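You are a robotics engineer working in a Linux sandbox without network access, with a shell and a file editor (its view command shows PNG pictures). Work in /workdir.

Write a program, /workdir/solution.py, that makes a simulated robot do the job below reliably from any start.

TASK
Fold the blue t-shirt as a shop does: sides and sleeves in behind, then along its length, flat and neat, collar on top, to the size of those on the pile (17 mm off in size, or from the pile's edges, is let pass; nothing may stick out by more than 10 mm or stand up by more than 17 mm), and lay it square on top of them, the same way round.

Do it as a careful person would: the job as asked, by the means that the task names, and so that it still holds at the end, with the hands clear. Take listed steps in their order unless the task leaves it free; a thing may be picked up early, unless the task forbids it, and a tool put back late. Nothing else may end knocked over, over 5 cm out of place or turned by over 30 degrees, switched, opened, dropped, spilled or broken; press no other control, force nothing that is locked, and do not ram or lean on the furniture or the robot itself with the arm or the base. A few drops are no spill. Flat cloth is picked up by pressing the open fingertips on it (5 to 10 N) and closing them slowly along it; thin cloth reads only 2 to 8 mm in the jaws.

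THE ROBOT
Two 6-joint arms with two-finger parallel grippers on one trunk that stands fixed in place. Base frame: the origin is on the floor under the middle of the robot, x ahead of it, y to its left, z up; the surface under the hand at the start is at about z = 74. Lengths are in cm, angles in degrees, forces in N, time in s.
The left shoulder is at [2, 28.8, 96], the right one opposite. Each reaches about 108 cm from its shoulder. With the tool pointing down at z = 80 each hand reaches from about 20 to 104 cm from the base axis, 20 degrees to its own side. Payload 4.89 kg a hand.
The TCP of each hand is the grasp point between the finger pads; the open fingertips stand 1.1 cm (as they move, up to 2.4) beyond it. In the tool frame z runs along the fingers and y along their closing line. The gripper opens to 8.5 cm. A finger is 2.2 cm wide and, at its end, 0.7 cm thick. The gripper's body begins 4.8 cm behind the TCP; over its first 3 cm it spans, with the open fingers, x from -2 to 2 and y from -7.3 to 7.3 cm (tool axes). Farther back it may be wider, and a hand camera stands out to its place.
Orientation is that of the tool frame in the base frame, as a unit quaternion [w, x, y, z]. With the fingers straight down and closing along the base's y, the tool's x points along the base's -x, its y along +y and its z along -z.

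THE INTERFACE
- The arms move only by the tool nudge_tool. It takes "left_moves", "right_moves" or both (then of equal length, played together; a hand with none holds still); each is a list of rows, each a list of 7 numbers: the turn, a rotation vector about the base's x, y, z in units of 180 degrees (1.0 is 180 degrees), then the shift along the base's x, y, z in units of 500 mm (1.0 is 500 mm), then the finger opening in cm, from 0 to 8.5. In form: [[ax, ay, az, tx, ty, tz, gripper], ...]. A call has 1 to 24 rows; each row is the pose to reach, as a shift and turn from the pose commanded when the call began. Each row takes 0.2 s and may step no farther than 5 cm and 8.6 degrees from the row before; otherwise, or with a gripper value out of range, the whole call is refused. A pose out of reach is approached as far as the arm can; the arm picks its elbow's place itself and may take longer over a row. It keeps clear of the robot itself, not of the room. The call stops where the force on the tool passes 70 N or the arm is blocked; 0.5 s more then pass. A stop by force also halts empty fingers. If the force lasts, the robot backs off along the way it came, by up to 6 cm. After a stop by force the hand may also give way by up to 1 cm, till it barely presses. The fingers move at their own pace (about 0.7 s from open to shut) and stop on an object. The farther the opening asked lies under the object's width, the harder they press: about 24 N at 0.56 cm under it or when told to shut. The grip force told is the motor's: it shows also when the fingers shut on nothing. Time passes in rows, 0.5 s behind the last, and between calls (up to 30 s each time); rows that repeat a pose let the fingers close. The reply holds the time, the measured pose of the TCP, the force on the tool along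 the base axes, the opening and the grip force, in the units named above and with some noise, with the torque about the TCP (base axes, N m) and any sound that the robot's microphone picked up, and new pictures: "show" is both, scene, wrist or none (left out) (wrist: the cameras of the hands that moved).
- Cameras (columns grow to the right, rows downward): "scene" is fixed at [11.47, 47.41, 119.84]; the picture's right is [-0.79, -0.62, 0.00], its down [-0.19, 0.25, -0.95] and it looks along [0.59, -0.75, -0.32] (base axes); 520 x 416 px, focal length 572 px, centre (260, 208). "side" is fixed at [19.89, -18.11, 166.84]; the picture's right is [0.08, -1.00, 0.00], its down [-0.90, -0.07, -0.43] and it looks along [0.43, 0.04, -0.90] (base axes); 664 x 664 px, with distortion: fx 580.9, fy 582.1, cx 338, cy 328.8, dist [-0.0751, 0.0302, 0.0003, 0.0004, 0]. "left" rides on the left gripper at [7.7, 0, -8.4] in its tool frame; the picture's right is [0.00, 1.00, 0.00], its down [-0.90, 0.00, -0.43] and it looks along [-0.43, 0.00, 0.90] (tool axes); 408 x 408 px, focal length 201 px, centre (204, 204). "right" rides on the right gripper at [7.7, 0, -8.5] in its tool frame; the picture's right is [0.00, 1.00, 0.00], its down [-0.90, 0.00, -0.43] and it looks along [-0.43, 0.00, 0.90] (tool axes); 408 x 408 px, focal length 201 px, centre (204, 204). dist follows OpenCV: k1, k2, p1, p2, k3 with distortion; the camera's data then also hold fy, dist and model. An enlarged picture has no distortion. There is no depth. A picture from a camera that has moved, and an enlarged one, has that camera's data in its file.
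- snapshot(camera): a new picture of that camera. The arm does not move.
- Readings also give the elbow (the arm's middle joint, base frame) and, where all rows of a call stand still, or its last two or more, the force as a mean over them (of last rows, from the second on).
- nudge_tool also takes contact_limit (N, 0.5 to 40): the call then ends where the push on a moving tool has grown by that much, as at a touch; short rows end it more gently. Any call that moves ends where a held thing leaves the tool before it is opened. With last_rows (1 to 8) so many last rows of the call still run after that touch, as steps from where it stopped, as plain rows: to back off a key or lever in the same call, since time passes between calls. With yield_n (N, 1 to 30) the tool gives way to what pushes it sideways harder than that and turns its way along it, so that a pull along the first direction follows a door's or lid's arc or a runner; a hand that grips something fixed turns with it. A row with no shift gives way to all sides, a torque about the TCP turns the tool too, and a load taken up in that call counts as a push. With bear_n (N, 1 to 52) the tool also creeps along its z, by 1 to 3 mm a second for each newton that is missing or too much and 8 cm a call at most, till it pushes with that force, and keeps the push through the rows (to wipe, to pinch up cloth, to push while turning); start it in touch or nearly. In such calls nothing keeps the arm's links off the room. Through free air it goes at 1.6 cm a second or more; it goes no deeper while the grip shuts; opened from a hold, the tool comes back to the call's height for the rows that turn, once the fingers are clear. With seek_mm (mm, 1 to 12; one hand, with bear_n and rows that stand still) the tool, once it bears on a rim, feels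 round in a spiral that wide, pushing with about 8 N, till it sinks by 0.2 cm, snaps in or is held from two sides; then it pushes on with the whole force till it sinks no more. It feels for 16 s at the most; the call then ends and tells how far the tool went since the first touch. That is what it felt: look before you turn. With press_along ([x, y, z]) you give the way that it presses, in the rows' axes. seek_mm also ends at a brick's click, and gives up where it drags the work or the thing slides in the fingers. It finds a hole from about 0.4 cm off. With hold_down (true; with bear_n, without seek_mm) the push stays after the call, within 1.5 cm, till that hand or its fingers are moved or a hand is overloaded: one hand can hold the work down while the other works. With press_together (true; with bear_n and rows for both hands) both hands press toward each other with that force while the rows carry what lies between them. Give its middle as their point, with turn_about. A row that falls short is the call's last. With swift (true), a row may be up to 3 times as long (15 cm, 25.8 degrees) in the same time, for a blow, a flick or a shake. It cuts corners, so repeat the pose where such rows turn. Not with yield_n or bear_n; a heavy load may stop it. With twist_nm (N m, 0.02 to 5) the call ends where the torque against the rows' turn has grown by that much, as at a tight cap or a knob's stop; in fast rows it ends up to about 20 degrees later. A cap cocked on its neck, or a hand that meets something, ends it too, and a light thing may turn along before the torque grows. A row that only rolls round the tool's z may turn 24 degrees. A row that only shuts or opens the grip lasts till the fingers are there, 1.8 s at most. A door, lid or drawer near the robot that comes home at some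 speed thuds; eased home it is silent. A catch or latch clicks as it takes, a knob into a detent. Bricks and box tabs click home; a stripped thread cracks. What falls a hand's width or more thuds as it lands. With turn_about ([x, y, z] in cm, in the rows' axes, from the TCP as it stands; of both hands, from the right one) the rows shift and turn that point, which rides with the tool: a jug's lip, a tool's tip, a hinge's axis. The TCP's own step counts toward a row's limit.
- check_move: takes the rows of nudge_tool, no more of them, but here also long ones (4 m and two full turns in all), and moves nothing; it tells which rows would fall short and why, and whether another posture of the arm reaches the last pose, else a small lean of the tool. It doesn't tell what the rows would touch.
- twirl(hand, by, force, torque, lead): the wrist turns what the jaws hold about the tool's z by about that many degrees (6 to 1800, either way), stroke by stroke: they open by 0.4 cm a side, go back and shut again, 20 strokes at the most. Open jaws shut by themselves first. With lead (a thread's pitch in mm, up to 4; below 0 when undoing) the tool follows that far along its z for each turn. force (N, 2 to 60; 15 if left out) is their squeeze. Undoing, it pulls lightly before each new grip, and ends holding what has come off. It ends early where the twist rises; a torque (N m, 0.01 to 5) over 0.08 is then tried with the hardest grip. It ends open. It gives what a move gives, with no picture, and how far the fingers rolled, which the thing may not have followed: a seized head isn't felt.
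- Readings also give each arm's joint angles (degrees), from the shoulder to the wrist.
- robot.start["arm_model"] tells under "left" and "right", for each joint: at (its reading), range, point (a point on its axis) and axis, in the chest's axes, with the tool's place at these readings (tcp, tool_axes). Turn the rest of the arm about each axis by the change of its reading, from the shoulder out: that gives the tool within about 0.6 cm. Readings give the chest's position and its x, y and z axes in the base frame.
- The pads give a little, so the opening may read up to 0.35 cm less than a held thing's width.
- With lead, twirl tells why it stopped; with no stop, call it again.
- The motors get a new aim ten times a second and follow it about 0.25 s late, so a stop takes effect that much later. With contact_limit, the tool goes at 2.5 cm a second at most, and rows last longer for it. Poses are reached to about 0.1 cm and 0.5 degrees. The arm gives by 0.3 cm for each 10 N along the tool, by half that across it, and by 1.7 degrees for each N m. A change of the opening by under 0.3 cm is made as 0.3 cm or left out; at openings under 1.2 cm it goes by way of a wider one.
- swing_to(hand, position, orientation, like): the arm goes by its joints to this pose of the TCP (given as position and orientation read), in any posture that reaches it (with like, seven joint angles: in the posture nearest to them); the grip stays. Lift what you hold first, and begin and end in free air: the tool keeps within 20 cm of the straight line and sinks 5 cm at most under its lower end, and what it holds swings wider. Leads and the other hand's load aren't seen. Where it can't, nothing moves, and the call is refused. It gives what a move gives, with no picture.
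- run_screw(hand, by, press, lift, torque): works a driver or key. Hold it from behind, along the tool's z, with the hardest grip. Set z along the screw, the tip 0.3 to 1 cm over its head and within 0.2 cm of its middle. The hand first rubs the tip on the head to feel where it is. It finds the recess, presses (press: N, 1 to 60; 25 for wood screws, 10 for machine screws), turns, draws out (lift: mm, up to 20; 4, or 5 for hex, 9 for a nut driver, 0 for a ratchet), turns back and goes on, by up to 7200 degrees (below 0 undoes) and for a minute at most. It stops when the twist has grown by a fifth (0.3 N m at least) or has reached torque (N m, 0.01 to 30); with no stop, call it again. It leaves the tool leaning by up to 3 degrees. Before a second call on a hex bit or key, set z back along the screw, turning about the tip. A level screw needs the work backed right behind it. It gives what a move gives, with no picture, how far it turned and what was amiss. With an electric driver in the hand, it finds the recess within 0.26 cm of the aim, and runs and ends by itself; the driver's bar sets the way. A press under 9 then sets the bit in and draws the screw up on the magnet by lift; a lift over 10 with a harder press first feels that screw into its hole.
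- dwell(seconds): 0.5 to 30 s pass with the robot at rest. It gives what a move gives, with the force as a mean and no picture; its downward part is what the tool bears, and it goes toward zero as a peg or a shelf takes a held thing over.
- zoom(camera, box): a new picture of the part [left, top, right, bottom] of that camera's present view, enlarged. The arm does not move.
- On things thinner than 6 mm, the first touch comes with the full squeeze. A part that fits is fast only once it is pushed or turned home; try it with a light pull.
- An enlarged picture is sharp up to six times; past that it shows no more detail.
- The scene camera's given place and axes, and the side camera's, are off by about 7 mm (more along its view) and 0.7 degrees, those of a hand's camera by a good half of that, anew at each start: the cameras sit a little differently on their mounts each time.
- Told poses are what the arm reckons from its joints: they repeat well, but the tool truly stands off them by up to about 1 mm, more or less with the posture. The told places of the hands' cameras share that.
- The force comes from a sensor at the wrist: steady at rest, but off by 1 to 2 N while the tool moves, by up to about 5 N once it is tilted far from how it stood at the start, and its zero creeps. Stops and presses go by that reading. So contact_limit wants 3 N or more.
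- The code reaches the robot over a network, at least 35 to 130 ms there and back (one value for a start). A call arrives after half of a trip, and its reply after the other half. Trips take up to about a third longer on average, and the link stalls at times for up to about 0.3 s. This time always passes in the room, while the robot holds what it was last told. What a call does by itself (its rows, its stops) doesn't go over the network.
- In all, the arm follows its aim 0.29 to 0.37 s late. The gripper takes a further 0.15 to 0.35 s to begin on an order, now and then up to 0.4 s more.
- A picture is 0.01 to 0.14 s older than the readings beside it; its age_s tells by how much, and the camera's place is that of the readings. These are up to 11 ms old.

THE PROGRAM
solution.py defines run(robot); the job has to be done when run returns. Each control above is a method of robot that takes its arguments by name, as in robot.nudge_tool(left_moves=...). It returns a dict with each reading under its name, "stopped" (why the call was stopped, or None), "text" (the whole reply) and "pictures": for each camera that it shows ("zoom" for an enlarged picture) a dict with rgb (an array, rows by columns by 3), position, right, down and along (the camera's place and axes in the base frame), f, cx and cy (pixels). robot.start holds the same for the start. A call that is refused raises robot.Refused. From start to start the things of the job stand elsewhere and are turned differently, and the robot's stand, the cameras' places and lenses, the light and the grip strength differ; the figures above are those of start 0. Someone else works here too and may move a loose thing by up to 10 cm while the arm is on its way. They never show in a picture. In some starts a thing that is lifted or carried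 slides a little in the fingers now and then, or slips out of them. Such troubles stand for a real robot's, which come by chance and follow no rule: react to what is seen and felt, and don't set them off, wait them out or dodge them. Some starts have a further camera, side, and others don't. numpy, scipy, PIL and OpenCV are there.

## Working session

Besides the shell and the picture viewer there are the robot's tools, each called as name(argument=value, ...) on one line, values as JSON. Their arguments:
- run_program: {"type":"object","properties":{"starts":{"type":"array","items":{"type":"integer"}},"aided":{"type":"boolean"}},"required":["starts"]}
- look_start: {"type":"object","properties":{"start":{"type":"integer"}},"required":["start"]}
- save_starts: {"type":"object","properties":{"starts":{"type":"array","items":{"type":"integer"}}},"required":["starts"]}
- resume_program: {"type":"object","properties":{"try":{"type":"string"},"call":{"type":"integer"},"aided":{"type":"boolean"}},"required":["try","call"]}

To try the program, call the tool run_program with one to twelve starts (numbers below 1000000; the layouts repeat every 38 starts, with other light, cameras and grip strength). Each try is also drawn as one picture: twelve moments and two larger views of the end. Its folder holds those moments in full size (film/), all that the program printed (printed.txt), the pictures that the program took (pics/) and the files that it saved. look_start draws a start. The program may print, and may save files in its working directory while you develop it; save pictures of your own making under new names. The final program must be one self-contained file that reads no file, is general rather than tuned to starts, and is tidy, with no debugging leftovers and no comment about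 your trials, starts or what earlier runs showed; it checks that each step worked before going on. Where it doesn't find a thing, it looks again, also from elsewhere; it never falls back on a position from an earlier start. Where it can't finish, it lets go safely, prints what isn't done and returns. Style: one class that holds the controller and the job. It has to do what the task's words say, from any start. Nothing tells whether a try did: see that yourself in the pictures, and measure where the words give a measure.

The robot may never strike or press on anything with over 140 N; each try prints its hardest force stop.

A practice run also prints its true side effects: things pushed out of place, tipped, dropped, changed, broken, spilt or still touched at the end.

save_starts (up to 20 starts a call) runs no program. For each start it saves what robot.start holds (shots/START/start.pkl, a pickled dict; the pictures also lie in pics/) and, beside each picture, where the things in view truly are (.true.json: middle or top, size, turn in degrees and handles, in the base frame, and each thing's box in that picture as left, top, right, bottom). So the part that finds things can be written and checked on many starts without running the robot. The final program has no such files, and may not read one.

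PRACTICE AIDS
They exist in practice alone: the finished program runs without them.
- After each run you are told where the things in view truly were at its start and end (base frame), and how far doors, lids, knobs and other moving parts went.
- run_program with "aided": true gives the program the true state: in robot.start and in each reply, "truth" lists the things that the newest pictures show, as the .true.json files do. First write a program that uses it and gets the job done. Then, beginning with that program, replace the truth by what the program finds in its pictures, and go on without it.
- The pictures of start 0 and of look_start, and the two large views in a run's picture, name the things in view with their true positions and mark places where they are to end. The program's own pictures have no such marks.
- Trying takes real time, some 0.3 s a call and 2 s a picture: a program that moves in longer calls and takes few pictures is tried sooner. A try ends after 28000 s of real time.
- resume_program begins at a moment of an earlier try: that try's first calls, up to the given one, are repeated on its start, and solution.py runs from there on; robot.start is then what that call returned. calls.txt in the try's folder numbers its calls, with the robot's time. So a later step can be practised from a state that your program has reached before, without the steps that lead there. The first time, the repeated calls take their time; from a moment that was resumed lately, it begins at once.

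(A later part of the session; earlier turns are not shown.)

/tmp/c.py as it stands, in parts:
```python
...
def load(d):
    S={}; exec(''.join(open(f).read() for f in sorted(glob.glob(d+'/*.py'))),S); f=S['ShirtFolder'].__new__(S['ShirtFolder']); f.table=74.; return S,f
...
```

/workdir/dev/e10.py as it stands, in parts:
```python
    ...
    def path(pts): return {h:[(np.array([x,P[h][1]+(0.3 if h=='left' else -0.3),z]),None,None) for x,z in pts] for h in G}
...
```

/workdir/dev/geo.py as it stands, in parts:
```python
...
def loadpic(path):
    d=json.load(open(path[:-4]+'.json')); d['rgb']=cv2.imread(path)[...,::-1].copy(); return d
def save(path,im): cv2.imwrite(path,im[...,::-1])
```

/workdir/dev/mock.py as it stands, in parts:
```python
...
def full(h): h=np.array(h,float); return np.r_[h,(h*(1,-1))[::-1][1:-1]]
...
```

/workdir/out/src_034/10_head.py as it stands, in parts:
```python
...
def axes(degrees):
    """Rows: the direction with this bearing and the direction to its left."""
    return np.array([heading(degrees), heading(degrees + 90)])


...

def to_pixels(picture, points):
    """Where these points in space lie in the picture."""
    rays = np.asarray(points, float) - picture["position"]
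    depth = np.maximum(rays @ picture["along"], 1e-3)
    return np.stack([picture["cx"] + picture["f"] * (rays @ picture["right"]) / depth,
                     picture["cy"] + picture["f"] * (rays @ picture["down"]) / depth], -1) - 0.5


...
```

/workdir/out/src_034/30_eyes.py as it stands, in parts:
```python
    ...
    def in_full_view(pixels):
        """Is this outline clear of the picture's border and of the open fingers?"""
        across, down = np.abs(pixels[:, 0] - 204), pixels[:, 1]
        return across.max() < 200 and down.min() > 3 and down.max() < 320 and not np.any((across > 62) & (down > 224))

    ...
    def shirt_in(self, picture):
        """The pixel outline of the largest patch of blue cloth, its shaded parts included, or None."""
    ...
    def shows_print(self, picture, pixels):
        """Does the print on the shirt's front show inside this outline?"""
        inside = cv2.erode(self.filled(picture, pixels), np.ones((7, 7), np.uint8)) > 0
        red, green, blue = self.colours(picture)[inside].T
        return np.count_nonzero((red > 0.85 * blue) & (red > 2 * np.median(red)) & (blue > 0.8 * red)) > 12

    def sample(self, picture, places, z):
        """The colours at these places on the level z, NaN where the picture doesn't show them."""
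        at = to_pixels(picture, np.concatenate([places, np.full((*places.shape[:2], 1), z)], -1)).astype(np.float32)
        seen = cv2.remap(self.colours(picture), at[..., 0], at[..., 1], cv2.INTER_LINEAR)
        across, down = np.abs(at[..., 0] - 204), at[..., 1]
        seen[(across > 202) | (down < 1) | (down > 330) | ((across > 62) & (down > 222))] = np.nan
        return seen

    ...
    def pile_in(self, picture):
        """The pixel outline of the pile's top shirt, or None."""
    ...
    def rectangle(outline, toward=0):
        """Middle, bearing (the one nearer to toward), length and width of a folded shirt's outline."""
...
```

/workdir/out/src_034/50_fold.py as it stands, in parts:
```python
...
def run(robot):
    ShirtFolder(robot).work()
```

View /workdir/out/a.png

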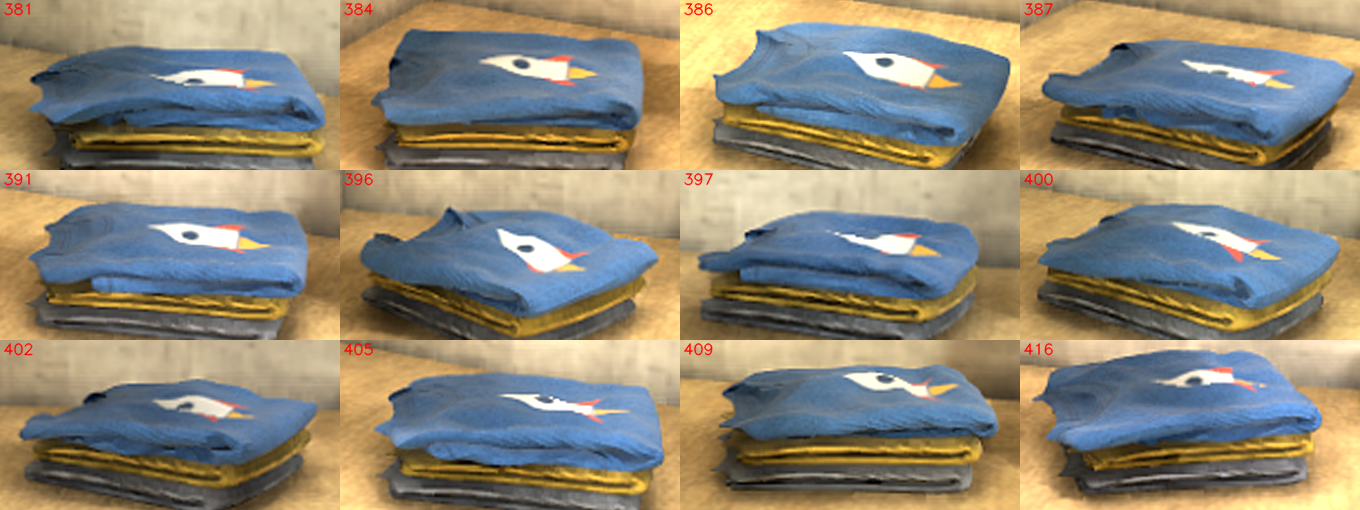

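```bash
cd /workdir && ls runs | awk -F_ '{print $1}' | sort | uniq -c | tail -14; cat dev/hooks.py | head -80; python - <<'EOF'
import json,glob
for f in sorted(glob.glob('/workdir/shots/0/pics/*.true.json'))[:1]:
    for t in json.load(open(f))['things']:
        if 'shirt' in t['name']: print(t)
EOF
```

```text
     10 021
      2 022
     12 023
     12 024
     12 025
     12 026
     12 027
     12 028
     12 029
     12 030
      1 031
     12 032
      1 033
     12 034


import time
LOG = open("log.txt", "w")
def say(*a): print(*a, file=LOG, flush=True)
def true_shirt(rep):
    L = [t for t in rep.get("truth") or [] if t["name"] == "blue t-shirt"]
    return L[0] if L else None
class Spy:
    def __init__(s, robot):
        s.r = robot; s.start = robot.start; s.Refused = robot.Refused; s.n = 0
    def __getattr__(s, name):
        import sys
        def call(**kw):
            rep = s.last = getattr(s.r, name)(**kw); s.n += 1
            f = sys._getframe(1); names = []
            while f and f.f_code.co_name != "run":
                if f.f_code.co_name not in ("send", "move"): names.append(f.f_code.co_name)
                f = f.f_back
            line = f"[{s.n}] {name[:4]} {'<'.join(names[:2])} t={rep.get('time', 0):.0f}"
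            for h in HANDS:
                if h + "_moves" in kw and name == "nudge_tool":
                    line += f" |{h[0]} {np.round(rep[h + '_position'], 1).tolist()} F{np.linalg.norm(rep[h + '_contact_force']):.0f} w{rep[h + '_grip_width']} g{rep[h + '_grasp_force']:.0f}"
            say(line)
            x = [l for l in rep["text"].split("\n") if l and not l.startswith(("left_", "right_", "chest", "time", "left joints", "right joints"))]
            if x and name == "nudge_tool": say("    !", x)
            t = true_shirt(rep)
            if t and name != "nudge_tool": say("    T", t["own_corners"], t["neck"], t["top_z"], t["lies_open"], t["corners"])
            return rep
        return call
def rnd(x):
    if isinstance(x,(str,bool,np.bool_)) or x is None: return x
    if isinstance(x,dict): return {k:rnd(v) for k,v in x.items()}
    try: return np.round(np.asarray(x,float),2).tolist()
    except Exception: return [rnd(v) for v in x]
def note(*a): say('  >',*[rnd(x) for x in a])
def guarded(fn):
    def run(robot):
        import traceback
        try: fn(robot)
        except Exception as e:
            say(traceback.format_exc()); print('EXC',repr(e)[:150])
    return run
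{'name': 'blue t-shirt', 'centre': [57.9, -10.0, 76.6], 'corners': [[47.0, -5.7, 74.5], [51.1, -17.5, 77.1], [67.2, -19.8, 74.7], [62.0, 0.7, 74.8]], 'top_z': 81.3, 'own_corners': [[59.6, -10.8, 74.1], [56.6, -4.8, 74.1], [54.7, -1.1, 74.5], [64.0, -17.8, 74.1]], 'lies_open': 0.24, 'neck': [58.6, 1.5, 74.1], 'box': [36, 106, 160, 205]}
{'name': 'folded yellow t-shirt', 'centre': [52.7, -51.0, 77.1], 'size': [18.9, 22.9, 2.1], 'yaw': -62.0, 'tilt': 0, 'foot_top_z': [76.1, 78.2]}
{'name': 'folded grey t-shirt', 'centre': [53.4, -50.6, 75.0], 'size': [18.9, 22.9, 2.1], 'yaw': -64.0, 'tilt': 0, 'foot_top_z': [73.8, 76.2]}
```

```bash
cd /workdir && cat > dev/calib.py <<'EOF'
# compares the picture measurement of the laid shirt with the true corners in aided runs
import sys,re,glob,os; sys.path[:0]=['/workdir','/workdir/dev']; os.chdir('/tmp')
import numpy as np, cv2
from geo import *
src=''.join(open(f).read() for f in sorted(glob.glob('/workdir/src/*.py'))); S={}; exec(src,S); exec(open('/workdir/dev/layouts.py').read(),S)
f=S['ShirtFolder'].__new__(S['ShirtFolder']); f.table=74.; D=[]
for d in sorted(sum((glob.glob(f'/workdir/runs/{r}_*') for r in sys.argv[1:]),[])):
    s=int(d.split('start')[1]); L=S['LAY'][s%38]; m,w=np.array(L['pile']),L['yaw']+90
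    T=[l for l in open(d+'/log.txt') if l.startswith('    T ')]
    if not T: continue
    g=re.match(r'    T (\[\[.*?\]\]) (\[.*?\]) (\S+) (\S+) (\[\[.*\]\])',T[-1]); neck,top,cor=eval(g[2]),float(g[3]),np.array(eval(g[5]))
    P=loadpic(sorted(glob.glob(d+'/pics/*right.png'))[-1]); o=f.shirt_in(P)
    if o is None or neck[2]<77: continue
    o=(S['closed'](S['to_plane'](P,o,79.1))-m)@S['axes'](w).T; c=(cor[:,:2]-m)@S['axes'](w).T; n=(np.array(neck[:2])-m)@S['axes'](w).T
    b=f.rectangle(o,0)
    if b[2]>26 or np.linalg.norm(b[0])>3: continue
    mid=o[(abs(o[:,1]-n[1])<.4)&(o[:,0]>0)][:,0].mean(); cre=o[(abs(o[:,1]-n[1])<.4)&(o[:,0]<0)][:,0].mean()
    D.append([n[0]-mid,np.ptp(o[:,0])-np.ptp(c[:,0]),np.ptp(o[:,1])-np.ptp(c[:,1]),top])
    print(s,'pic %.1f x %.1f'%(b[2],b[3]),'ptp',np.round(np.ptp(o,axis=0),1),'true corners ptp',np.round(np.ptp(c,axis=0),1),'neck true-pic %.1f'%(n[0]-mid),'top',top,np.round(c,1).tolist())
print(np.round(np.mean(D,0),2),np.round(np.std(D,0),2))
EOF
python dev/calib.py 028 029
```

```text
229 pic 23.1 x 19.0 ptp [23.4 19.1] true corners ptp [22.  16.3] neck true-pic 0.4 top 81.1 [[-11.3, 7.5], [-11.2, -8.7], [10.3, -8.8], [10.7, 7.6]]
232 pic 22.6 x 18.9 ptp [23.  18.9] true corners ptp [21.8 17.8] neck true-pic 0.1 top 81.3 [[-10.9, 7.6], [-10.6, -8.8], [10.9, -8.6], [9.8, 9.1]]
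233 pic 22.5 x 19.5 ptp [22.7 19.6] true corners ptp [21.5 17. ] neck true-pic 0.1 top 81.1 [[-10.7, 8.3], [-11.1, -8.6], [10.3, -8.7], [10.4, 7.2]]
235 pic 22.6 x 17.7 ptp [22.5 18.1] true corners ptp [21.5 17.1] neck true-pic 0.2 top 80.9 [[-11.4, -8.1], [9.3, -9.2], [10.2, 6.9], [-11.3, 7.9]]
238 pic 22.5 x 18.5 ptp [23.  18.9] true corners ptp [22.2 18.2] neck true-pic 0.5 top 81.4 [[-11.1, 8.1], [-10.0, -9.1], [11.1, -7.9], [10.0, 9.1]]
239 pic 22.8 x 17.2 ptp [23.1 17.4] true corners ptp [22.8 16.3] neck true-pic 0.8 top 81.4 [[-12.2, 6.7], [-11.0, -8.3], [10.6, -7.7], [9.7, 8.0]]
240 pic 24.1 x 18.9 ptp [24.3 19.1] true corners ptp [22.  16.8] neck true-pic 0.6 top 81.0 [[-10.9, 8.2], [-11.0, -8.0], [11.0, -8.7], [11.0, 8.0]]
241 pic 23.0 x 20.0 ptp [23.3 20.2] true corners ptp [22.7 18.5] neck true-pic 0.8 top 81.2 [[-10.8, 8.4], [-11.9, -7.9], [10.1, -10.2], [10.8, 7.5]]
243 pic 23.4 x 19.7 ptp [23.6 19.9] true corners ptp [22.1 18. ] neck true-pic 0.8 top 81.4 [[-10.2, 8.4], [-10.5, -8.5], [10.3, -9.6], [11.6, 8.2]]
244 pic 24.2 x 19.8 ptp [24.5 20.1] true corners ptp [21.8 17.4] neck true-pic 0.7 top 81.2 [[-10.8, -8.4], [10.6, -8.4], [10.6, 9.0], [-11.2, 7.9]]
248 pic 24.1 x 19.6 ptp [24.5 19.8] true corners ptp [22.4 17.5] neck true-pic 0.2 top 81.0 [[-10.7, -8.5], [11.0, -8.5], [10.3, 9.0], [-11.4, 7.8]]
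281 pic 24.3 x 19.2 ptp [24.4 19.3] true corners ptp [21.9 17.6] neck true-pic 0.5 top 81.1 [[-11.1, 7.9], [-11.4, -8.4], [10.2, -9.2], [10.5, 8.4]]
287 pic 23.1 x 18.6 ptp [24.4 19.9] true corners ptp [22.9 19.7] neck true-pic 0.0 top 81.6 [[-9.6, -8.3], [11.8, -5.6], [8.7, 11.3], [-11.2, 7.8]]
288 pic 23.1 x 18.8 ptp [23.3 18.9] true corners ptp [22.  17.8] neck true-pic 1.2 top 81.5 [[-11.2, -8.4], [10.8, -9.9], [10.8, 7.7], [-10.7, 7.9]]
291 pic 23.3 x 18.3 ptp [23.7 18.8] true corners ptp [22.6 18.7] neck true-pic 0.8 top 81.4 [[-11.6, 7.5], [-10.8, -9.0], [11.0, -8.7], [9.6, 9.6]]
292 pic 23.0 x 18.3 ptp [23.4 18.9] true corners ptp [22.7 19.4] neck true-pic 0.3 top 81.5 [[-12.1, 7.3], [-10.6, -9.3], [10.5, -8.4], [9.6, 10.1]]
295 pic 23.3 x 18.3 ptp [23.8 18.5] true corners ptp [21.7 17.2] neck true-pic 0.8 top 81.3 [[-11.2, 8.1], [-10.2, -9.1], [10.5, -9.1], [9.9, 8.1]]
297 pic 22.9 x 19.5 ptp [23.2 19.6] true corners ptp [21.7 18.5] neck true-pic 0.6 top 82.0 [[-11.1, 7.6], [-10.7, -8.3], [10.3, -10.6], [10.6, 7.9]]
299 pic 22.9 x 19.1 ptp [23.1 19.3] true corners ptp [22.  16.7] neck true-pic 0.7 top 81.4 [[-11.4, 7.6], [-10.9, -8.4], [10.6, -8.9], [9.9, 7.8]]
300 pic 23.3 x 18.3 ptp [23.4 18.5] true corners ptp [22.2 16.5] neck true-pic 0.3 top 81.2 [[-11.0, 7.8], [-11.7, -8.1], [10.5, -8.7], [10.2, 7.8]]
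301 pic 22.7 x 17.9 ptp [22.9 17.9] true corners ptp [21.  16.8] neck true-pic 0.2 top 81.8 [[-10.3, 7.7], [-10.5, -8.3], [10.5, -8.3], [10.5, 8.4]]
302 pic 23.1 x 20.1 ptp [23.2 20.2] true corners ptp [21.  19.7] neck true-pic -0.2 top 81.4 [[-10.3, 8.7], [-10.8, -8.5], [10.2, -10.3], [10.2, 9.5]]
[ 0.48  1.47  1.43 81.33] [0.33 0.61 0.88 0.26]
```

```bash
cd /workdir && cat dev/t38.py && python dev/t38.py 028 029 030 032 034 > out/t38.txt; wc -l out/t38.txt; python - <<'EOF'
import re,numpy as np
R=[]
for l in open('/workdir/out/t38.txt'):
    m=re.match(r'(\d+) (\d+) x(\S+) y(\S+) w(\S+) pile (\S+) (\S+) strip (\S+) (\S+) pk (\S+) (\S+) (\S+) laid (\S+) (\S+) pat (\S+) (\S+) d (\S+)',l)
    if m: R.append((float(m[10])-float(m[8])/2,l.strip()))
for k,l in sorted(R): print('%.2f'%k,l)
EOF
```

```text
import sys,re,glob,os,pickle; sys.path[:0]=['/workdir','/workdir/dev']; os.chdir('/tmp')
import numpy as np, cv2
from geo import *
from multiprocessing import Pool
src=''.join(open(f).read() for f in sorted(glob.glob('/workdir/src/*.py'))); S={}; exec(src,S); exec(open('/workdir/dev/layouts.py').read(),S)
f=S['ShirtFolder'].__new__(S['ShirtFolder']); f.table=74.
def one(d):
    s=int(d.split('start')[1]); L=S['LAY'][s%38]; R=[]; cur=None; pile=None; strip=None; err=np.zeros(2)
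    m,w=np.array(L['pile']),L['yaw']+90
    for p in sorted(glob.glob(d+'/pics/*right.png'))[1:]:
        P=loadpic(p); y=f.pile_in(P)
        if y is not None and f.in_full_view(y) and abs(P['right'][1])>0.9 and P['position'][2]<114:
            b=f.rectangle(S['to_plane'](P,y,77.3))
            if np.linalg.norm(np.array(P['position'][:2])-b[0])<12: pile=b; err=b[0]-m if np.linalg.norm(b[0]-m)<1.6 else err; continue
        o=f.shirt_in(P)
        if o is None or not f.in_full_view(o): continue
        q=S['closed'](S['to_plane'](P,o,79.1)); b=f.rectangle(q,0)
        on=pile is not None and np.linalg.norm(b[0]-pile[0])<6
        if on and cur and b[2]<28:
            u=(q-err-m)@S['axes'](w).T; cur['laid'].append((b[2],b[3],*(np.percentile([-u,u],100,axis=1)-(11.45,9.45)).T.ravel(),*(np.percentile([-u,u],85,axis=1)-(11.45,9.45)).T.ravel(),S['wrap'](b[1]-w)))
        elif not on:
            q=S['to_plane'](P,o,74.9); b=f.rectangle(q,180)
            if S['area'](q)>.8*b[2]*b[3] and b[2]>40 and b[3]<22: strip=b[2:]; cur=None
            if S['area'](q)>.8*b[2]*b[3] and b[2]<28 and strip:
                if cur is None: cur=dict(s=s,run=d[14:17],strip=strip,pk=[],laid=[],pile=pile[2:],x=L['pile'][0],y=L['pile'][1],w=w); R.append(cur)
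                cur['pk'].append(b[2:])
    return [r for r in R if r['laid']]
with Pool(4) as pool: R=sum(pool.map(one,sorted(sum((glob.glob(f'/workdir/runs/{r}_*') for r in sys.argv[1:]),[]))),[])
pickle.dump(R,open('/tmp/len.pkl','wb'))
for r in sorted(R,key=lambda r:r['x']):
    a,z=r['laid'][0],r['laid'][min(1,len(r['laid'])-1)]
    print(r['run'],r['s'],'x%.0f y%.0f w%.0f'%(r['x'],r['y'],r['w']),'pile %.1f %.1f'%r['pile'],'strip %.1f %.1f'%r['strip'],'pk %.1f %.1f'%r['pk'][0],'%.1f'%r['pk'][-1][0],'laid %.1f %.1f'%a[:2],'pat %.1f %.1f'%z[:2],'d %.1f'%(z[0]-r['pk'][0][0]),np.round(z[2:6],1),'%.0f'%z[10])
83 out/t38.txt
-0.90 028 232 x68 y-34 w23 pile 21.8 18.1 strip 44.4 16.8 pk 21.3 17.0 21.8 laid 21.9 18.6 pat 22.6 18.9 d 1.2 [-0.4  0.5 -0.3  0.3] 1
-0.70 032 348 x39 y-48 w-4 pile 22.0 18.1 strip 43.2 17.2 pk 20.9 17.3 21.2 laid 21.9 18.5 pat 22.9 18.4 d 2.0 [ 0.1  0.2 -0.5  0.1] 2
-0.65 032 343 x45 y-35 w28 pile 21.7 18.3 strip 43.5 19.5 pk 21.1 20.0 21.6 laid 22.0 21.7 pat 21.8 21.5 d 0.7 [-0.4 -0.5  1.2  1.4] -0
-0.55 030 327 x78 y-36 w-22 pile 21.9 18.1 strip 44.7 16.9 pk 21.8 17.1 24.8 laid 21.8 18.7 pat 22.5 18.5 d 0.7 [ 7.7 -6.7 -1.9  2.8] 8
-0.55 034 397 x46 y-46 w-14 pile 21.2 17.4 strip 42.5 15.8 pk 20.7 16.4 20.8 laid 21.2 17.8 pat 22.1 18.0 d 1.5 [ 0.  -0.8  0.4 -1.1] -1
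-0.55 034 409 x46 y-44 w15 pile 21.5 17.7 strip 43.1 16.0 pk 21.0 16.0 21.2 laid 20.4 17.3 pat 20.3 17.2 d -0.6 [-0.9 -1.5 -0.7 -0.8] -1
-0.55 034 409 x46 y-44 w15 pile 21.6 17.8 strip 42.7 17.5 pk 20.8 17.9 20.9 laid 21.4 18.2 pat 21.4 18.1 d 0.6 [-0.5 -1.1  0.1 -0.7] -2
-0.50 030 304 x53 y-51 w28 pile 21.4 17.8 strip 43.0 16.2 pk 21.0 16.4 21.3 laid 21.7 18.0 pat 22.3 18.1 d 1.3 [-0.8  0.4 -0.4 -0.3] -2
-0.50 032 343 x45 y-35 w28 pile 21.7 18.3 strip 43.4 17.1 pk 21.2 17.0 21.7 laid 21.7 19.7 pat 21.7 19.5 d 0.4 [-0.4 -0.6 -0.1  0.9] 3
-0.50 032 359 x46 y-46 w-14 pile 22.3 18.2 strip 43.2 18.1 pk 21.1 18.6 21.3 laid 22.6 21.9 pat 22.5 21.8 d 1.4 [-0.4  0.5  1.6  1.4] 3
-0.45 032 361 x45 y-25 w9 pile 22.1 18.3 strip 43.7 17.5 pk 21.4 17.6 21.8 laid 21.8 19.1 pat 22.6 19.5 d 1.1 [ 0.  -0.1  0.4  0.4] 2
-0.45 034 405 x47 y-33 w21 pile 21.6 17.9 strip 43.3 17.0 pk 21.2 16.9 21.7 laid 22.2 19.2 pat 22.7 19.4 d 1.6 [-0.1  0.   0.4  0.2] 1
-0.40 034 397 x46 y-46 w-14 pile 21.2 17.5 strip 42.2 16.9 pk 20.7 17.0 20.7 laid 21.7 19.2 pat 22.5 19.3 d 1.7 [-0.6  0.   0.7 -0.2] -2
-0.40 029 287 x58 y-72 w-24 pile 22.0 18.0 strip 44.0 17.0 pk 21.6 17.5 25.6 laid 22.4 18.7 pat 23.2 18.6 d 1.5 [ 18.6 -17.1 -14.9  15.9] 9
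-0.40 032 360 x69 y-29 w-29 pile 22.3 19.0 strip 44.8 18.1 pk 22.0 18.3 22.5 laid 22.6 19.0 pat 23.6 18.8 d 1.6 [ 0.6  0.6 -0.1  0.5] 3
-0.30 028 233 x56 y-29 w33 pile 21.5 18.0 strip 43.4 16.5 pk 21.4 17.1 21.4 laid 21.8 19.4 pat 22.5 19.5 d 1.1 [-0.1 -0.1 -0.1  0.8] 1
-0.30 032 345 x60 y-28 w15 pile 21.6 18.0 strip 43.6 16.8 pk 21.5 16.9 21.8 laid 22.1 18.2 pat 22.8 18.2 d 1.3 [ 0.3  0.  -0.9  0.3] 2
-0.25 032 359 x46 y-46 w-14 pile 22.2 18.2 strip 44.1 17.7 pk 21.8 17.7 22.0 laid 21.8 19.4 pat 21.8 19.4 d 0.0 [-0.5 -0.3  1.1 -0.4] -0
-0.25 032 362 x47 y-38 w-11 pile 22.3 18.6 strip 43.7 17.9 pk 21.6 18.2 22.0 laid 21.9 19.1 pat 21.6 18.8 d 0.0 [ 0.7 -1.6 -0.6  0.8] 3
-0.25 032 379 x70 y-40 w16 pile 21.9 18.1 strip 43.7 17.7 pk 21.6 18.0 21.9 laid 22.0 19.9 pat 23.0 19.9 d 1.4 [-0.4  0.6  1.   0. ] -1
-0.20 028 238 x69 y-35 w13 pile 21.8 18.1 strip 43.2 16.6 pk 21.4 16.9 21.9 laid 21.9 18.7 pat 22.5 18.5 d 1.1 [-0.3  0.4 -0.7  0.6] 3
-0.20 028 235 x59 y-26 w-3 pile 21.8 18.0 strip 43.8 16.4 pk 21.7 17.3 21.9 laid 21.8 17.6 pat 22.6 17.7 d 0.9 [ 0.2 -0.6  0.2 -0.9] -3
-0.20 028 239 x49 y-46 w15 pile 21.5 17.8 strip 42.6 15.3 pk 21.1 15.6 21.4 laid 22.1 17.2 pat 22.8 17.2 d 1.8 [ 0.3 -0.  -1.3 -0.2] 1
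-0.20 032 359 x46 y-46 w-14 pile 22.1 18.1 strip 43.4 17.4 pk 21.5 17.5 21.8 laid 22.4 19.8 pat 23.2 19.9 d 1.7 [ 1.  -0.3  0.2  1.1] 2
-0.15 030 319 x37 y-33 w21 pile 22.0 18.3 strip 43.7 17.5 pk 21.7 17.5 22.2 laid 23.6 19.0 pat 23.9 19.0 d 2.2 [ 0.4  0.9 -0.1  0.3] 0
-0.15 034 397 x46 y-46 w-14 pile 21.2 17.5 strip 42.1 16.4 pk 20.9 16.7 21.0 laid 21.3 18.0 pat 21.3 17.8 d 0.5 [-1.  -1.   0.4 -1.2] -4
-0.15 028 243 x37 y-33 w21 pile 21.7 18.0 strip 42.9 17.2 pk 21.3 17.5 21.8 laid 23.1 19.8 pat 23.4 19.7 d 2.1 [-0.4  1.2 -0.2  1.2] -0
-0.15 029 299 x52 y-31 w18 pile 22.0 18.2 strip 43.9 16.7 pk 21.8 16.9 22.2 laid 22.2 19.0 pat 22.9 19.1 d 1.1 [0.1 0.1 0.2 0.1] -0
-0.10 032 350 x45 y-31 w-26 pile 21.5 17.8 strip 42.8 16.8 pk 21.3 17.2 21.6 laid 21.5 18.2 pat 22.1 18.3 d 0.8 [ 0.1 -0.5 -0.4  0.1] 1
-0.10 032 374 x46 y-49 w1 pile 22.0 18.0 strip 43.4 16.8 pk 21.6 17.2 21.7 laid 21.4 18.1 pat 22.5 18.1 d 0.9 [-0.  -0.  -0.5 -0.1] 0
-0.05 028 243 x37 y-33 w21 pile 21.7 18.0 strip 43.1 17.0 pk 21.5 17.4 22.0 laid 23.1 17.9 pat 23.4 18.0 d 1.9 [-0.6  1.3  0.5 -0.9] -3
-0.05 029 288 x51 y-36 w-25 pile 22.0 18.2 strip 44.1 17.0 pk 22.0 17.1 22.5 laid 22.5 18.6 pat 23.1 18.8 d 1.1 [ 0.1  0.3  0.1 -0.1] -1
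-0.05 030 310 x39 y-48 w-4 pile 22.3 18.3 strip 43.9 17.4 pk 21.9 17.8 22.2 laid 23.9 19.1 pat 24.4 19.0 d 2.5 [-0.   1.8  0.1  0.1] 0
-0.05 030 318 x52 y-51 w-21 pile 22.2 18.4 strip 43.9 17.1 pk 21.9 17.5 22.3 laid 22.8 19.3 pat 23.1 19.5 d 1.2 [-0.2  0.8  1.  -0.1] -3
-0.05 032 359 x46 y-46 w-14 pile 22.2 18.2 strip 43.3 17.3 pk 21.6 17.5 22.2 laid 22.1 21.5 pat 22.1 21.4 d 0.5 [-0.2 -0.2  2.1  0.8] 4
0.00 030 325 x58 y-72 w-24 pile 22.4 18.5 strip 44.2 17.6 pk 22.1 17.9 26.9 laid 23.8 19.8 pat 24.4 19.7 d 2.3 [ 19.  -17.1 -11.8  12.6] 1
0.00 034 409 x46 y-44 w15 pile 21.5 17.7 strip 42.2 17.0 pk 21.1 17.3 21.4 laid 21.2 18.0 pat 22.1 18.4 d 1.0 [ 0.5 -1.1  0.3 -0.6] -1
0.05 032 343 x45 y-35 w28 pile 21.7 18.2 strip 42.7 17.6 pk 21.4 17.8 21.8 laid 22.4 18.6 pat 22.9 18.6 d 1.5 [ 0.4 -0.3 -0.5  0.2] -1
0.05 030 336 x46 y-49 w1 pile 22.1 18.1 strip 44.1 17.3 pk 22.1 17.3 22.4 laid 24.0 17.9 pat 24.6 17.9 d 2.6 [ 0.7  1.5 -0.9  0.5] 3
0.05 034 396 x54 y-41 w-28 pile 21.7 18.2 strip 43.3 18.1 pk 21.7 18.5 21.9 laid 22.3 19.1 pat 23.4 19.2 d 1.7 [ 0.   0.8 -0.1  0.5] 2
0.10 029 291 x47 y-33 w21 pile 22.0 18.2 strip 43.6 18.1 pk 21.9 18.2 22.2 laid 22.1 19.1 pat 21.9 18.8 d -0.0 [-0.4 -0.1  0.   0.2] 3
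0.10 029 295 x46 y-44 w15 pile 22.2 18.2 strip 43.6 17.1 pk 21.9 17.2 22.2 laid 22.6 18.3 pat 23.3 18.3 d 1.4 [ 0.4  0.5  0.  -0.4] 1
0.10 029 302 x53 y-43 w22 pile 22.1 18.4 strip 43.6 18.3 pk 21.9 18.5 22.4 laid 22.5 20.1 pat 23.1 20.1 d 1.1 [0.  0.3 0.9 0.4] 0
0.10 030 313 x74 y-39 w17 pile 22.2 18.4 strip 43.8 17.3 pk 22.0 17.6 22.2 laid 22.3 19.7 pat 22.9 19.7 d 0.9 [0.1 0.2 0.8 0.2] 1
0.10 030 332 x77 y-39 w-21 pile 21.1 17.7 strip 42.0 17.1 pk 21.1 17.1 24.6 laid 21.4 17.8 pat 22.3 18.0 d 1.3 [ 7.6 -7.6 -4.1  3.4] 2
0.10 032 354 x52 y-37 w34 pile 21.8 18.3 strip 43.4 17.8 pk 21.8 17.8 22.3 laid 23.1 18.9 pat 23.8 18.9 d 1.9 [ 0.5  0.6  0.2 -0.1] -1
0.10 032 357 x37 y-33 w21 pile 21.4 17.9 strip 43.0 16.9 pk 21.6 17.2 21.7 laid 21.7 18.1 pat 22.6 18.1 d 1.0 [-0.1 -0.2  0.1 -0.8] -2
0.15 029 301 x56 y-36 w16 pile 21.6 18.0 strip 43.1 16.8 pk 21.7 16.7 22.1 laid 21.9 17.8 pat 22.7 17.9 d 1.0 [-0.3  0.3 -0.8 -0.2] 2
0.15 028 241 x68 y-43 w31 pile 21.8 18.3 strip 43.3 16.9 pk 21.8 16.9 22.2 laid 22.5 20.0 pat 23.0 20.0 d 1.3 [0.2 0.2 0.6 0.7] -1
0.15 032 362 x47 y-38 w-11 pile 22.4 18.4 strip 44.3 17.7 pk 22.3 18.2 22.8 laid 21.9 20.7 pat 21.7 20.5 d -0.6 [ 0.1 -1.   0.5  1.2] 2
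0.20 034 416 x53 y-43 w22 pile 21.6 18.1 strip 43.2 17.0 pk 21.8 17.3 22.2 laid 22.4 19.1 pat 22.9 19.2 d 1.1 [-0.4  0.5  0.7 -0.3] -2
0.25 029 281 x37 y-33 w21 pile 22.2 18.4 strip 44.3 16.4 pk 22.4 17.1 22.9 laid 23.3 19.2 pat 24.3 19.2 d 1.9 [ 0.5  1.  -0.   0.4] 1
0.25 032 362 x47 y-38 w-11 pile 22.3 18.5 strip 44.1 16.9 pk 22.3 17.5 22.5 laid 22.4 19.3 pat 23.1 19.5 d 0.8 [ 0.5  0.4 -0.2  1.2] 5
0.25 034 400 x47 y-38 w-11 pile 21.7 18.0 strip 43.1 17.2 pk 21.8 17.5 22.3 laid 22.6 18.6 pat 23.2 18.8 d 1.4 [ 0.3  0.5 -0.4  0.4] 3
0.25 034 402 x51 y-36 w-25 pile 21.4 17.7 strip 41.9 16.2 pk 21.2 16.3 21.5 laid 22.3 17.6 pat 22.7 17.5 d 1.5 [-0.2  0.2 -1.1 -0.3] 1
0.30 028 229 x45 y-35 w28 pile 21.5 18.0 strip 43.4 16.4 pk 22.0 16.8 22.4 laid 22.8 19.1 pat 23.1 19.0 d 1.2 [ 0.2  0.3 -0.7  1. ] 3
0.30 034 387 x59 y-26 w-3 pile 22.4 18.4 strip 44.0 17.0 pk 22.3 17.6 22.6 laid 22.9 17.9 pat 23.4 17.8 d 1.1 [ 0.8 -0.1 -0.4 -0.5] 1
0.40 030 336 x46 y-49 w1 pile 22.2 18.2 strip 43.6 17.8 pk 22.2 17.7 22.5 laid 23.9 19.3 pat 24.5 19.3 d 2.3 [ 0.4  1.4  0.8 -0.4] -0
0.40 034 386 x39 y-48 w-4 pile 21.9 17.9 strip 43.2 17.0 pk 22.0 17.2 22.2 laid 23.6 18.3 pat 24.1 18.4 d 2.1 [ 0.4  0.8  0.3 -0.7] -2
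0.40 029 300 x62 y-28 w15 pile 21.8 18.1 strip 42.8 16.1 pk 21.8 16.6 22.3 laid 22.5 18.3 pat 23.3 18.3 d 1.4 [ 0.2  0.3 -0.5  0.1] -1
0.45 028 240 x52 y-37 w34 pile 21.9 18.2 strip 43.5 16.6 pk 22.2 17.2 22.7 laid 23.6 18.7 pat 24.1 18.9 d 1.9 [0.1 1.3 0.1 0.2] -1
0.45 028 244 x54 y-41 w-28 pile 22.4 19.2 strip 43.9 17.3 pk 22.4 18.0 22.8 laid 23.7 19.8 pat 24.2 19.8 d 1.8 [0.3 1.2 0.9 0.3] -1
0.45 029 291 x47 y-33 w21 pile 21.9 18.2 strip 43.9 17.8 pk 22.4 17.9 22.9 laid 22.8 18.4 pat 23.3 18.3 d 0.9 [ 0.1  0.6 -0.2  0.1] 2
0.45 029 302 x53 y-43 w22 pile 22.1 18.4 strip 43.9 18.6 pk 22.4 18.8 22.7 laid 22.9 21.1 pat 23.4 20.6 d 1.0 [0.2 0.5 1.3 0.7] -2
0.45 032 359 x46 y-46 w-14 pile 22.1 18.2 strip 43.5 17.3 pk 22.2 17.9 22.3 laid 22.5 20.2 pat 22.4 20.1 d 0.2 [ 0.3 -1.   1.9 -0.4] -4
0.50 028 248 x47 y-38 w-11 pile 22.0 18.3 strip 43.4 16.8 pk 22.2 17.2 22.7 laid 23.5 19.4 pat 24.1 19.6 d 1.9 [0.4 1.2 0.7 0.2] 1
0.50 030 336 x46 y-49 w1 pile 22.2 18.2 strip 43.6 18.4 pk 22.3 18.5 22.4 laid 24.0 19.0 pat 24.4 19.3 d 2.1 [0.8 1.  0.  0.8] 3
0.50 034 391 x49 y-46 w15 pile 21.9 18.2 strip 43.2 17.7 pk 22.1 17.8 22.7 laid 22.6 19.4 pat 23.2 19.7 d 1.1 [ 0.6 -0.1  0.8  0.3] -2
0.55 029 290 x62 y-31 w-29 pile 22.2 18.1 strip 42.5 18.0 pk 21.8 18.0 22.2 laid 22.2 18.5 pat 22.1 18.3 d 0.3 [-1.1  0.5 -0.  -0.4] 1
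0.55 030 306 x54 y-46 w2 pile 22.2 18.4 strip 43.5 18.0 pk 22.3 18.1 22.6 laid 22.1 20.5 pat 22.0 20.2 d -0.3 [ 0.1 -0.9  0.8  0.6] -1
0.65 030 310 x39 y-48 w-4 pile 22.3 18.3 strip 43.9 17.3 pk 22.6 17.4 22.9 laid 24.2 19.5 pat 24.8 19.4 d 2.2 [ 0.5  1.9  1.3 -0.5] -2
0.70 029 297 x65 y-38 w7 pile 22.2 18.2 strip 43.0 17.9 pk 22.2 18.1 22.6 laid 22.9 19.5 pat 22.9 19.5 d 0.7 [-0.   0.3  1.1 -0.4] -3
0.70 034 387 x59 y-26 w-3 pile 22.3 18.5 strip 43.4 18.5 pk 22.4 18.9 23.1 laid 23.9 19.7 pat 24.3 19.9 d 1.9 [0.7 1.  1.  0.1] -1
0.80 034 381 x45 y-35 w28 pile 21.7 18.2 strip 42.2 17.1 pk 21.9 17.2 22.3 laid 22.6 18.7 pat 23.0 18.6 d 1.1 [-0.3  0.9  1.1 -1.2] -3
0.80 034 384 x68 y-34 w23 pile 21.7 18.2 strip 43.0 17.0 pk 22.3 17.2 22.4 laid 22.6 19.1 pat 22.9 19.2 d 0.7 [-0.   0.   0.8 -0.4] -1
0.85 030 306 x54 y-46 w2 pile 22.3 18.4 strip 43.1 17.2 pk 22.4 18.0 22.7 laid 22.8 19.2 pat 23.4 19.5 d 1.0 [ 0.9 -0.  -0.1  1. ] 2
0.90 030 310 x39 y-48 w-4 pile 22.4 18.4 strip 43.6 17.9 pk 22.7 18.1 23.1 laid 24.3 19.4 pat 24.9 19.4 d 2.2 [1.3 1.1 0.1 0.6] 2
0.95 030 334 x55 y-46 w-31 pile 22.2 18.8 strip 43.3 17.6 pk 22.6 17.7 23.2 laid 24.0 19.7 pat 24.4 19.7 d 1.7 [0.6 1.  0.2 0.8] -1
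1.00 030 331 x68 y-54 w32 pile 22.2 18.5 strip 44.0 17.7 pk 23.0 18.0 23.3 laid 22.9 20.1 pat 23.5 19.9 d 0.5 [0.4 0.2 1.2 0. ] -2
1.05 034 396 x54 y-41 w-28 pile 21.7 18.4 strip 41.9 17.3 pk 22.0 16.9 22.3 laid 23.1 19.0 pat 23.4 19.1 d 1.5 [ 0.1  0.7  0.5 -0.2] -7
1.10 029 292 x68 y-39 w-1 pile 21.6 17.8 strip 42.4 17.4 pk 22.3 17.6 22.5 laid 22.4 18.4 pat 23.0 18.3 d 0.7 [ 0.3  0.3 -0.4  0.4] 4
1.15 030 310 x39 y-48 w-4 pile 22.4 18.3 strip 43.7 17.4 pk 23.0 17.5 23.4 laid 24.1 19.2 pat 25.0 19.2 d 1.9 [ 1.2  1.2 -0.4  0.8] 2
1.20 029 297 x65 y-38 w7 pile 22.1 18.2 strip 42.2 16.9 pk 22.3 16.8 22.8 laid 22.9 17.8 pat 22.7 17.5 d 0.4 [ 0.  -0.1 -1.  -0.2] 2
```

```bash
cd /workdir && cat > dev/t40.py <<'EOF'
# collects the last picture of every lay on the pile
import sys,re,glob,os,pickle; sys.path[:0]=['/workdir','/workdir/dev']; os.chdir('/tmp')
import numpy as np, cv2
from geo import *
from multiprocessing import Pool
src=''.join(open(f).read() for f in sorted(glob.glob('/workdir/src/*.py'))); S={}; exec(src,S); exec(open('/workdir/dev/layouts.py').read(),S)
f=S['ShirtFolder'].__new__(S['ShirtFolder']); f.table=74.
def one(d):
    s=int(d.split('start')[1]); L=S['LAY'][s%38]; R=[]; run=[]; pile=None
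    for p in sorted(glob.glob(d+'/pics/*right.png'))[1:]:
        P=loadpic(p); y=f.pile_in(P)
        if y is not None and f.in_full_view(y) and abs(P['right'][1])>0.9 and P['position'][2]<114:
            b=f.rectangle(S['to_plane'](P,y,77.3),L['yaw']+90)
            if np.linalg.norm(np.array(P['position'][:2])-b[0])<12: pile=(b[0],b[1],b[2]+1,b[3]+.7)
        o=f.shirt_in(P)
        if o is None or not f.in_full_view(o): continue
        q=S['closed'](S['to_plane'](P,o,79.1)); b=f.rectangle(q,0)
        if pile is not None and np.linalg.norm(b[0]-pile[0])<4 and b[2]<26 and f.shows_print(P,o): run.append(dict(path=p,outline=q,box=b,pile=pile,s=s,run=d[14:17],top=None,last=False))
        elif run: R.append(run[-1]); run=[]
    if run:
        R.append(run[-1]); R[-1]['last']=True
        if os.path.exists(d+'/log.txt'):
            T=[l for l in open(d+'/log.txt') if l.startswith('    T ')]
            g=T and re.match(r'    T (\[\[.*?\]\]) (\[.*?\]) (\S+) (\S+)',T[-1])
            if g: R[-1]['top']=float(g[3])
    return R
with Pool(4) as pool: R=sum(pool.map(one,sorted(sum((glob.glob(f'/workdir/runs/{r}_*') for r in sys.argv[1:]),[]))),[])
pickle.dump(R,open('/workdir/out/lays.pkl','wb')); print(len(R))
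EOF
time python dev/t40.py 024 025 026 027 028 029 030 032 034
cat > dev/t41.py <<'EOF'
import sys,re,glob,os,pickle; sys.path[:0]=['/workdir','/workdir/dev']; os.chdir('/tmp')
import numpy as np, cv2
from geo import *
src=''.join(open(f).read() for f in sorted(glob.glob('/workdir/src/*.py'))); S={}; exec(src,S)
f=S['ShirtFolder'].__new__(S['ShirtFolder']); f.table=74.; axes=S['axes']
R=pickle.load(open('/workdir/out/lays.pkl','rb'))
def crease(P,box,z):
    middle,way,length,width=box
    us,vs=np.arange(1.5-length/2,length/2-7.5,0.2),np.arange(1.7-width/2,width/2-1.7,0.2)
    seen=f.sample(P,middle+np.stack(np.meshgrid(us,vs,indexing='ij'),-1)@axes(way),z)
    ratio=seen[...,0]/seen[...,2]
    printed=cv2.dilate((ratio>1.5*np.nanmedian(ratio)).astype(np.uint8),np.ones((9,9),np.uint8))>0
    shade=np.log(seen.sum(-1)); shade[printed]=np.nan
    shade=cv2.blur(shade,(11,1)) if False else np.lib.stride_tricks.sliding_window_view(shade,11,axis=1).mean(-1)
    d=np.abs(shade[5:]-shade[:-5])
    return np.nanmax(d)
for r in R:
    r['P']=loadpic(r['path']); r['m']=crease(r['P'],r['box'],80.)
R.sort(key=lambda r:-r['m']); px=170; H=13; ims=[]
lo,hi=int(sys.argv[1]),int(sys.argv[2])
for r in R[lo:hi]:
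    P=r['P']; m,w=r['box'][:2]; g=np.linspace(H,-H,px); pts=m+np.stack(np.meshgrid(g,g,indexing='ij'),-1)@axes(w)
    uv=S['to_pixels'](P,np.concatenate([pts,np.full((px,px,1),79.1)],-1)).astype(np.float32)
    im=cv2.remap(P['rgb'],uv[...,0],uv[...,1],cv2.INTER_CUBIC).astype(np.float32)
    k=np.median(im[px//5:px//3,px//3:2*px//3,2]); im=np.clip(im*165/k,0,255).astype(np.uint8).copy()
    cv2.putText(im,f"{r['s']}{'*' if r['last'] else ''} {r['m']:.2f} {r['top'] or ''}",(3,px-3),0,0.45,(255,0,0),1,cv2.LINE_AA); ims.append(im)
print(np.round([r['m'] for r in R],2)); print([(round(float(r['m']),2),r['top']) for r in R if r['top']])
C=9; rows=[ims[i:i+C] for i in range(0,len(ims),C)]
save('/workdir/out/a.png',np.vstack([np.hstack(r+[np.zeros((px,px,3),np.uint8)]*(C-len(r))) for r in rows]))
EOF
python dev/t41.py 0 45
```

```text
129
[0.82 0.74 0.59 0.41 0.28 0.27 0.25 0.24 0.23 0.23 0.23 0.22 0.21 0.21
 0.2  0.2  0.19 0.19 0.19 0.18 0.18 0.18 0.18 0.18 0.17 0.15 0.15 0.15
 0.15 0.15 0.14 0.14 0.14 0.14 0.14 0.14 0.14 0.14 0.14 0.14 0.14 0.14
 0.14 0.13 0.13 0.13 0.13 0.13 0.13 0.13 0.13 0.13 0.13 0.13 0.13 0.13
 0.13 0.12 0.12 0.12 0.12 0.12 0.12 0.12 0.12 0.12 0.12 0.12 0.12 0.12
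 0.12 0.12 0.12 0.12 0.12 0.11 0.11 0.11 0.11 0.11 0.11 0.11 0.11 0.11
 0.11 0.11 0.11 0.11 0.11 0.11 0.1  0.1  0.1  0.1  0.1  0.1  0.1  0.1
 0.1  0.1  0.1  0.1  0.1  0.1  0.1  0.1  0.1  0.1  0.1  0.09 0.09 0.09
 0.09 0.09 0.09 0.09 0.09 0.09 0.09 0.09 0.09 0.08 0.08 0.08 0.08 0.08
 0.08 0.07 0.06]
[(0.28, 81.4), (0.27, 81.4), (0.24, 81.8), (0.21, 81.2), (0.2, 81.2), (0.18, 80.8), (0.15, 81.4), (0.15, 81.8), (0.14, 81.5), (0.14, 81.0), (0.14, 81.7), (0.14, 81.4), (0.14, 81.6), (0.14, 81.8), (0.14, 81.1), (0.14, 81.4), (0.13, 81.5), (0.13, 81.4), (0.13, 81.1), (0.13, 81.4), (0.13, 81.5), (0.13, 81.3), (0.13, 81.1), (0.12, 81.7), (0.12, 81.5), (0.12, 81.4), (0.12, 81.4), (0.12, 81.7), (0.12, 80.9), (0.11, 81.3), (0.11, 81.1), (0.11, 81.1), (0.11, 81.0), (0.11, 81.3), (0.11, 81.5), (0.1, 81.2), (0.1, 81.7), (0.1, 81.4), (0.1, 81.2), (0.1, 81.1), (0.1, 81.4), (0.1, 81.1), (0.1, 81.5), (0.1, 82.0), (0.1, 81.2), (0.1, 81.8), (0.1, 80.9), (0.09, 81.2), (0.09, 81.3), (0.09, 81.7), (0.09, 81.8), (0.09, 81.3), (0.08, 81.3), (0.08, 81.5)]
real	0m47.518s
user	1m17.447s
sys	0m11.181s
```

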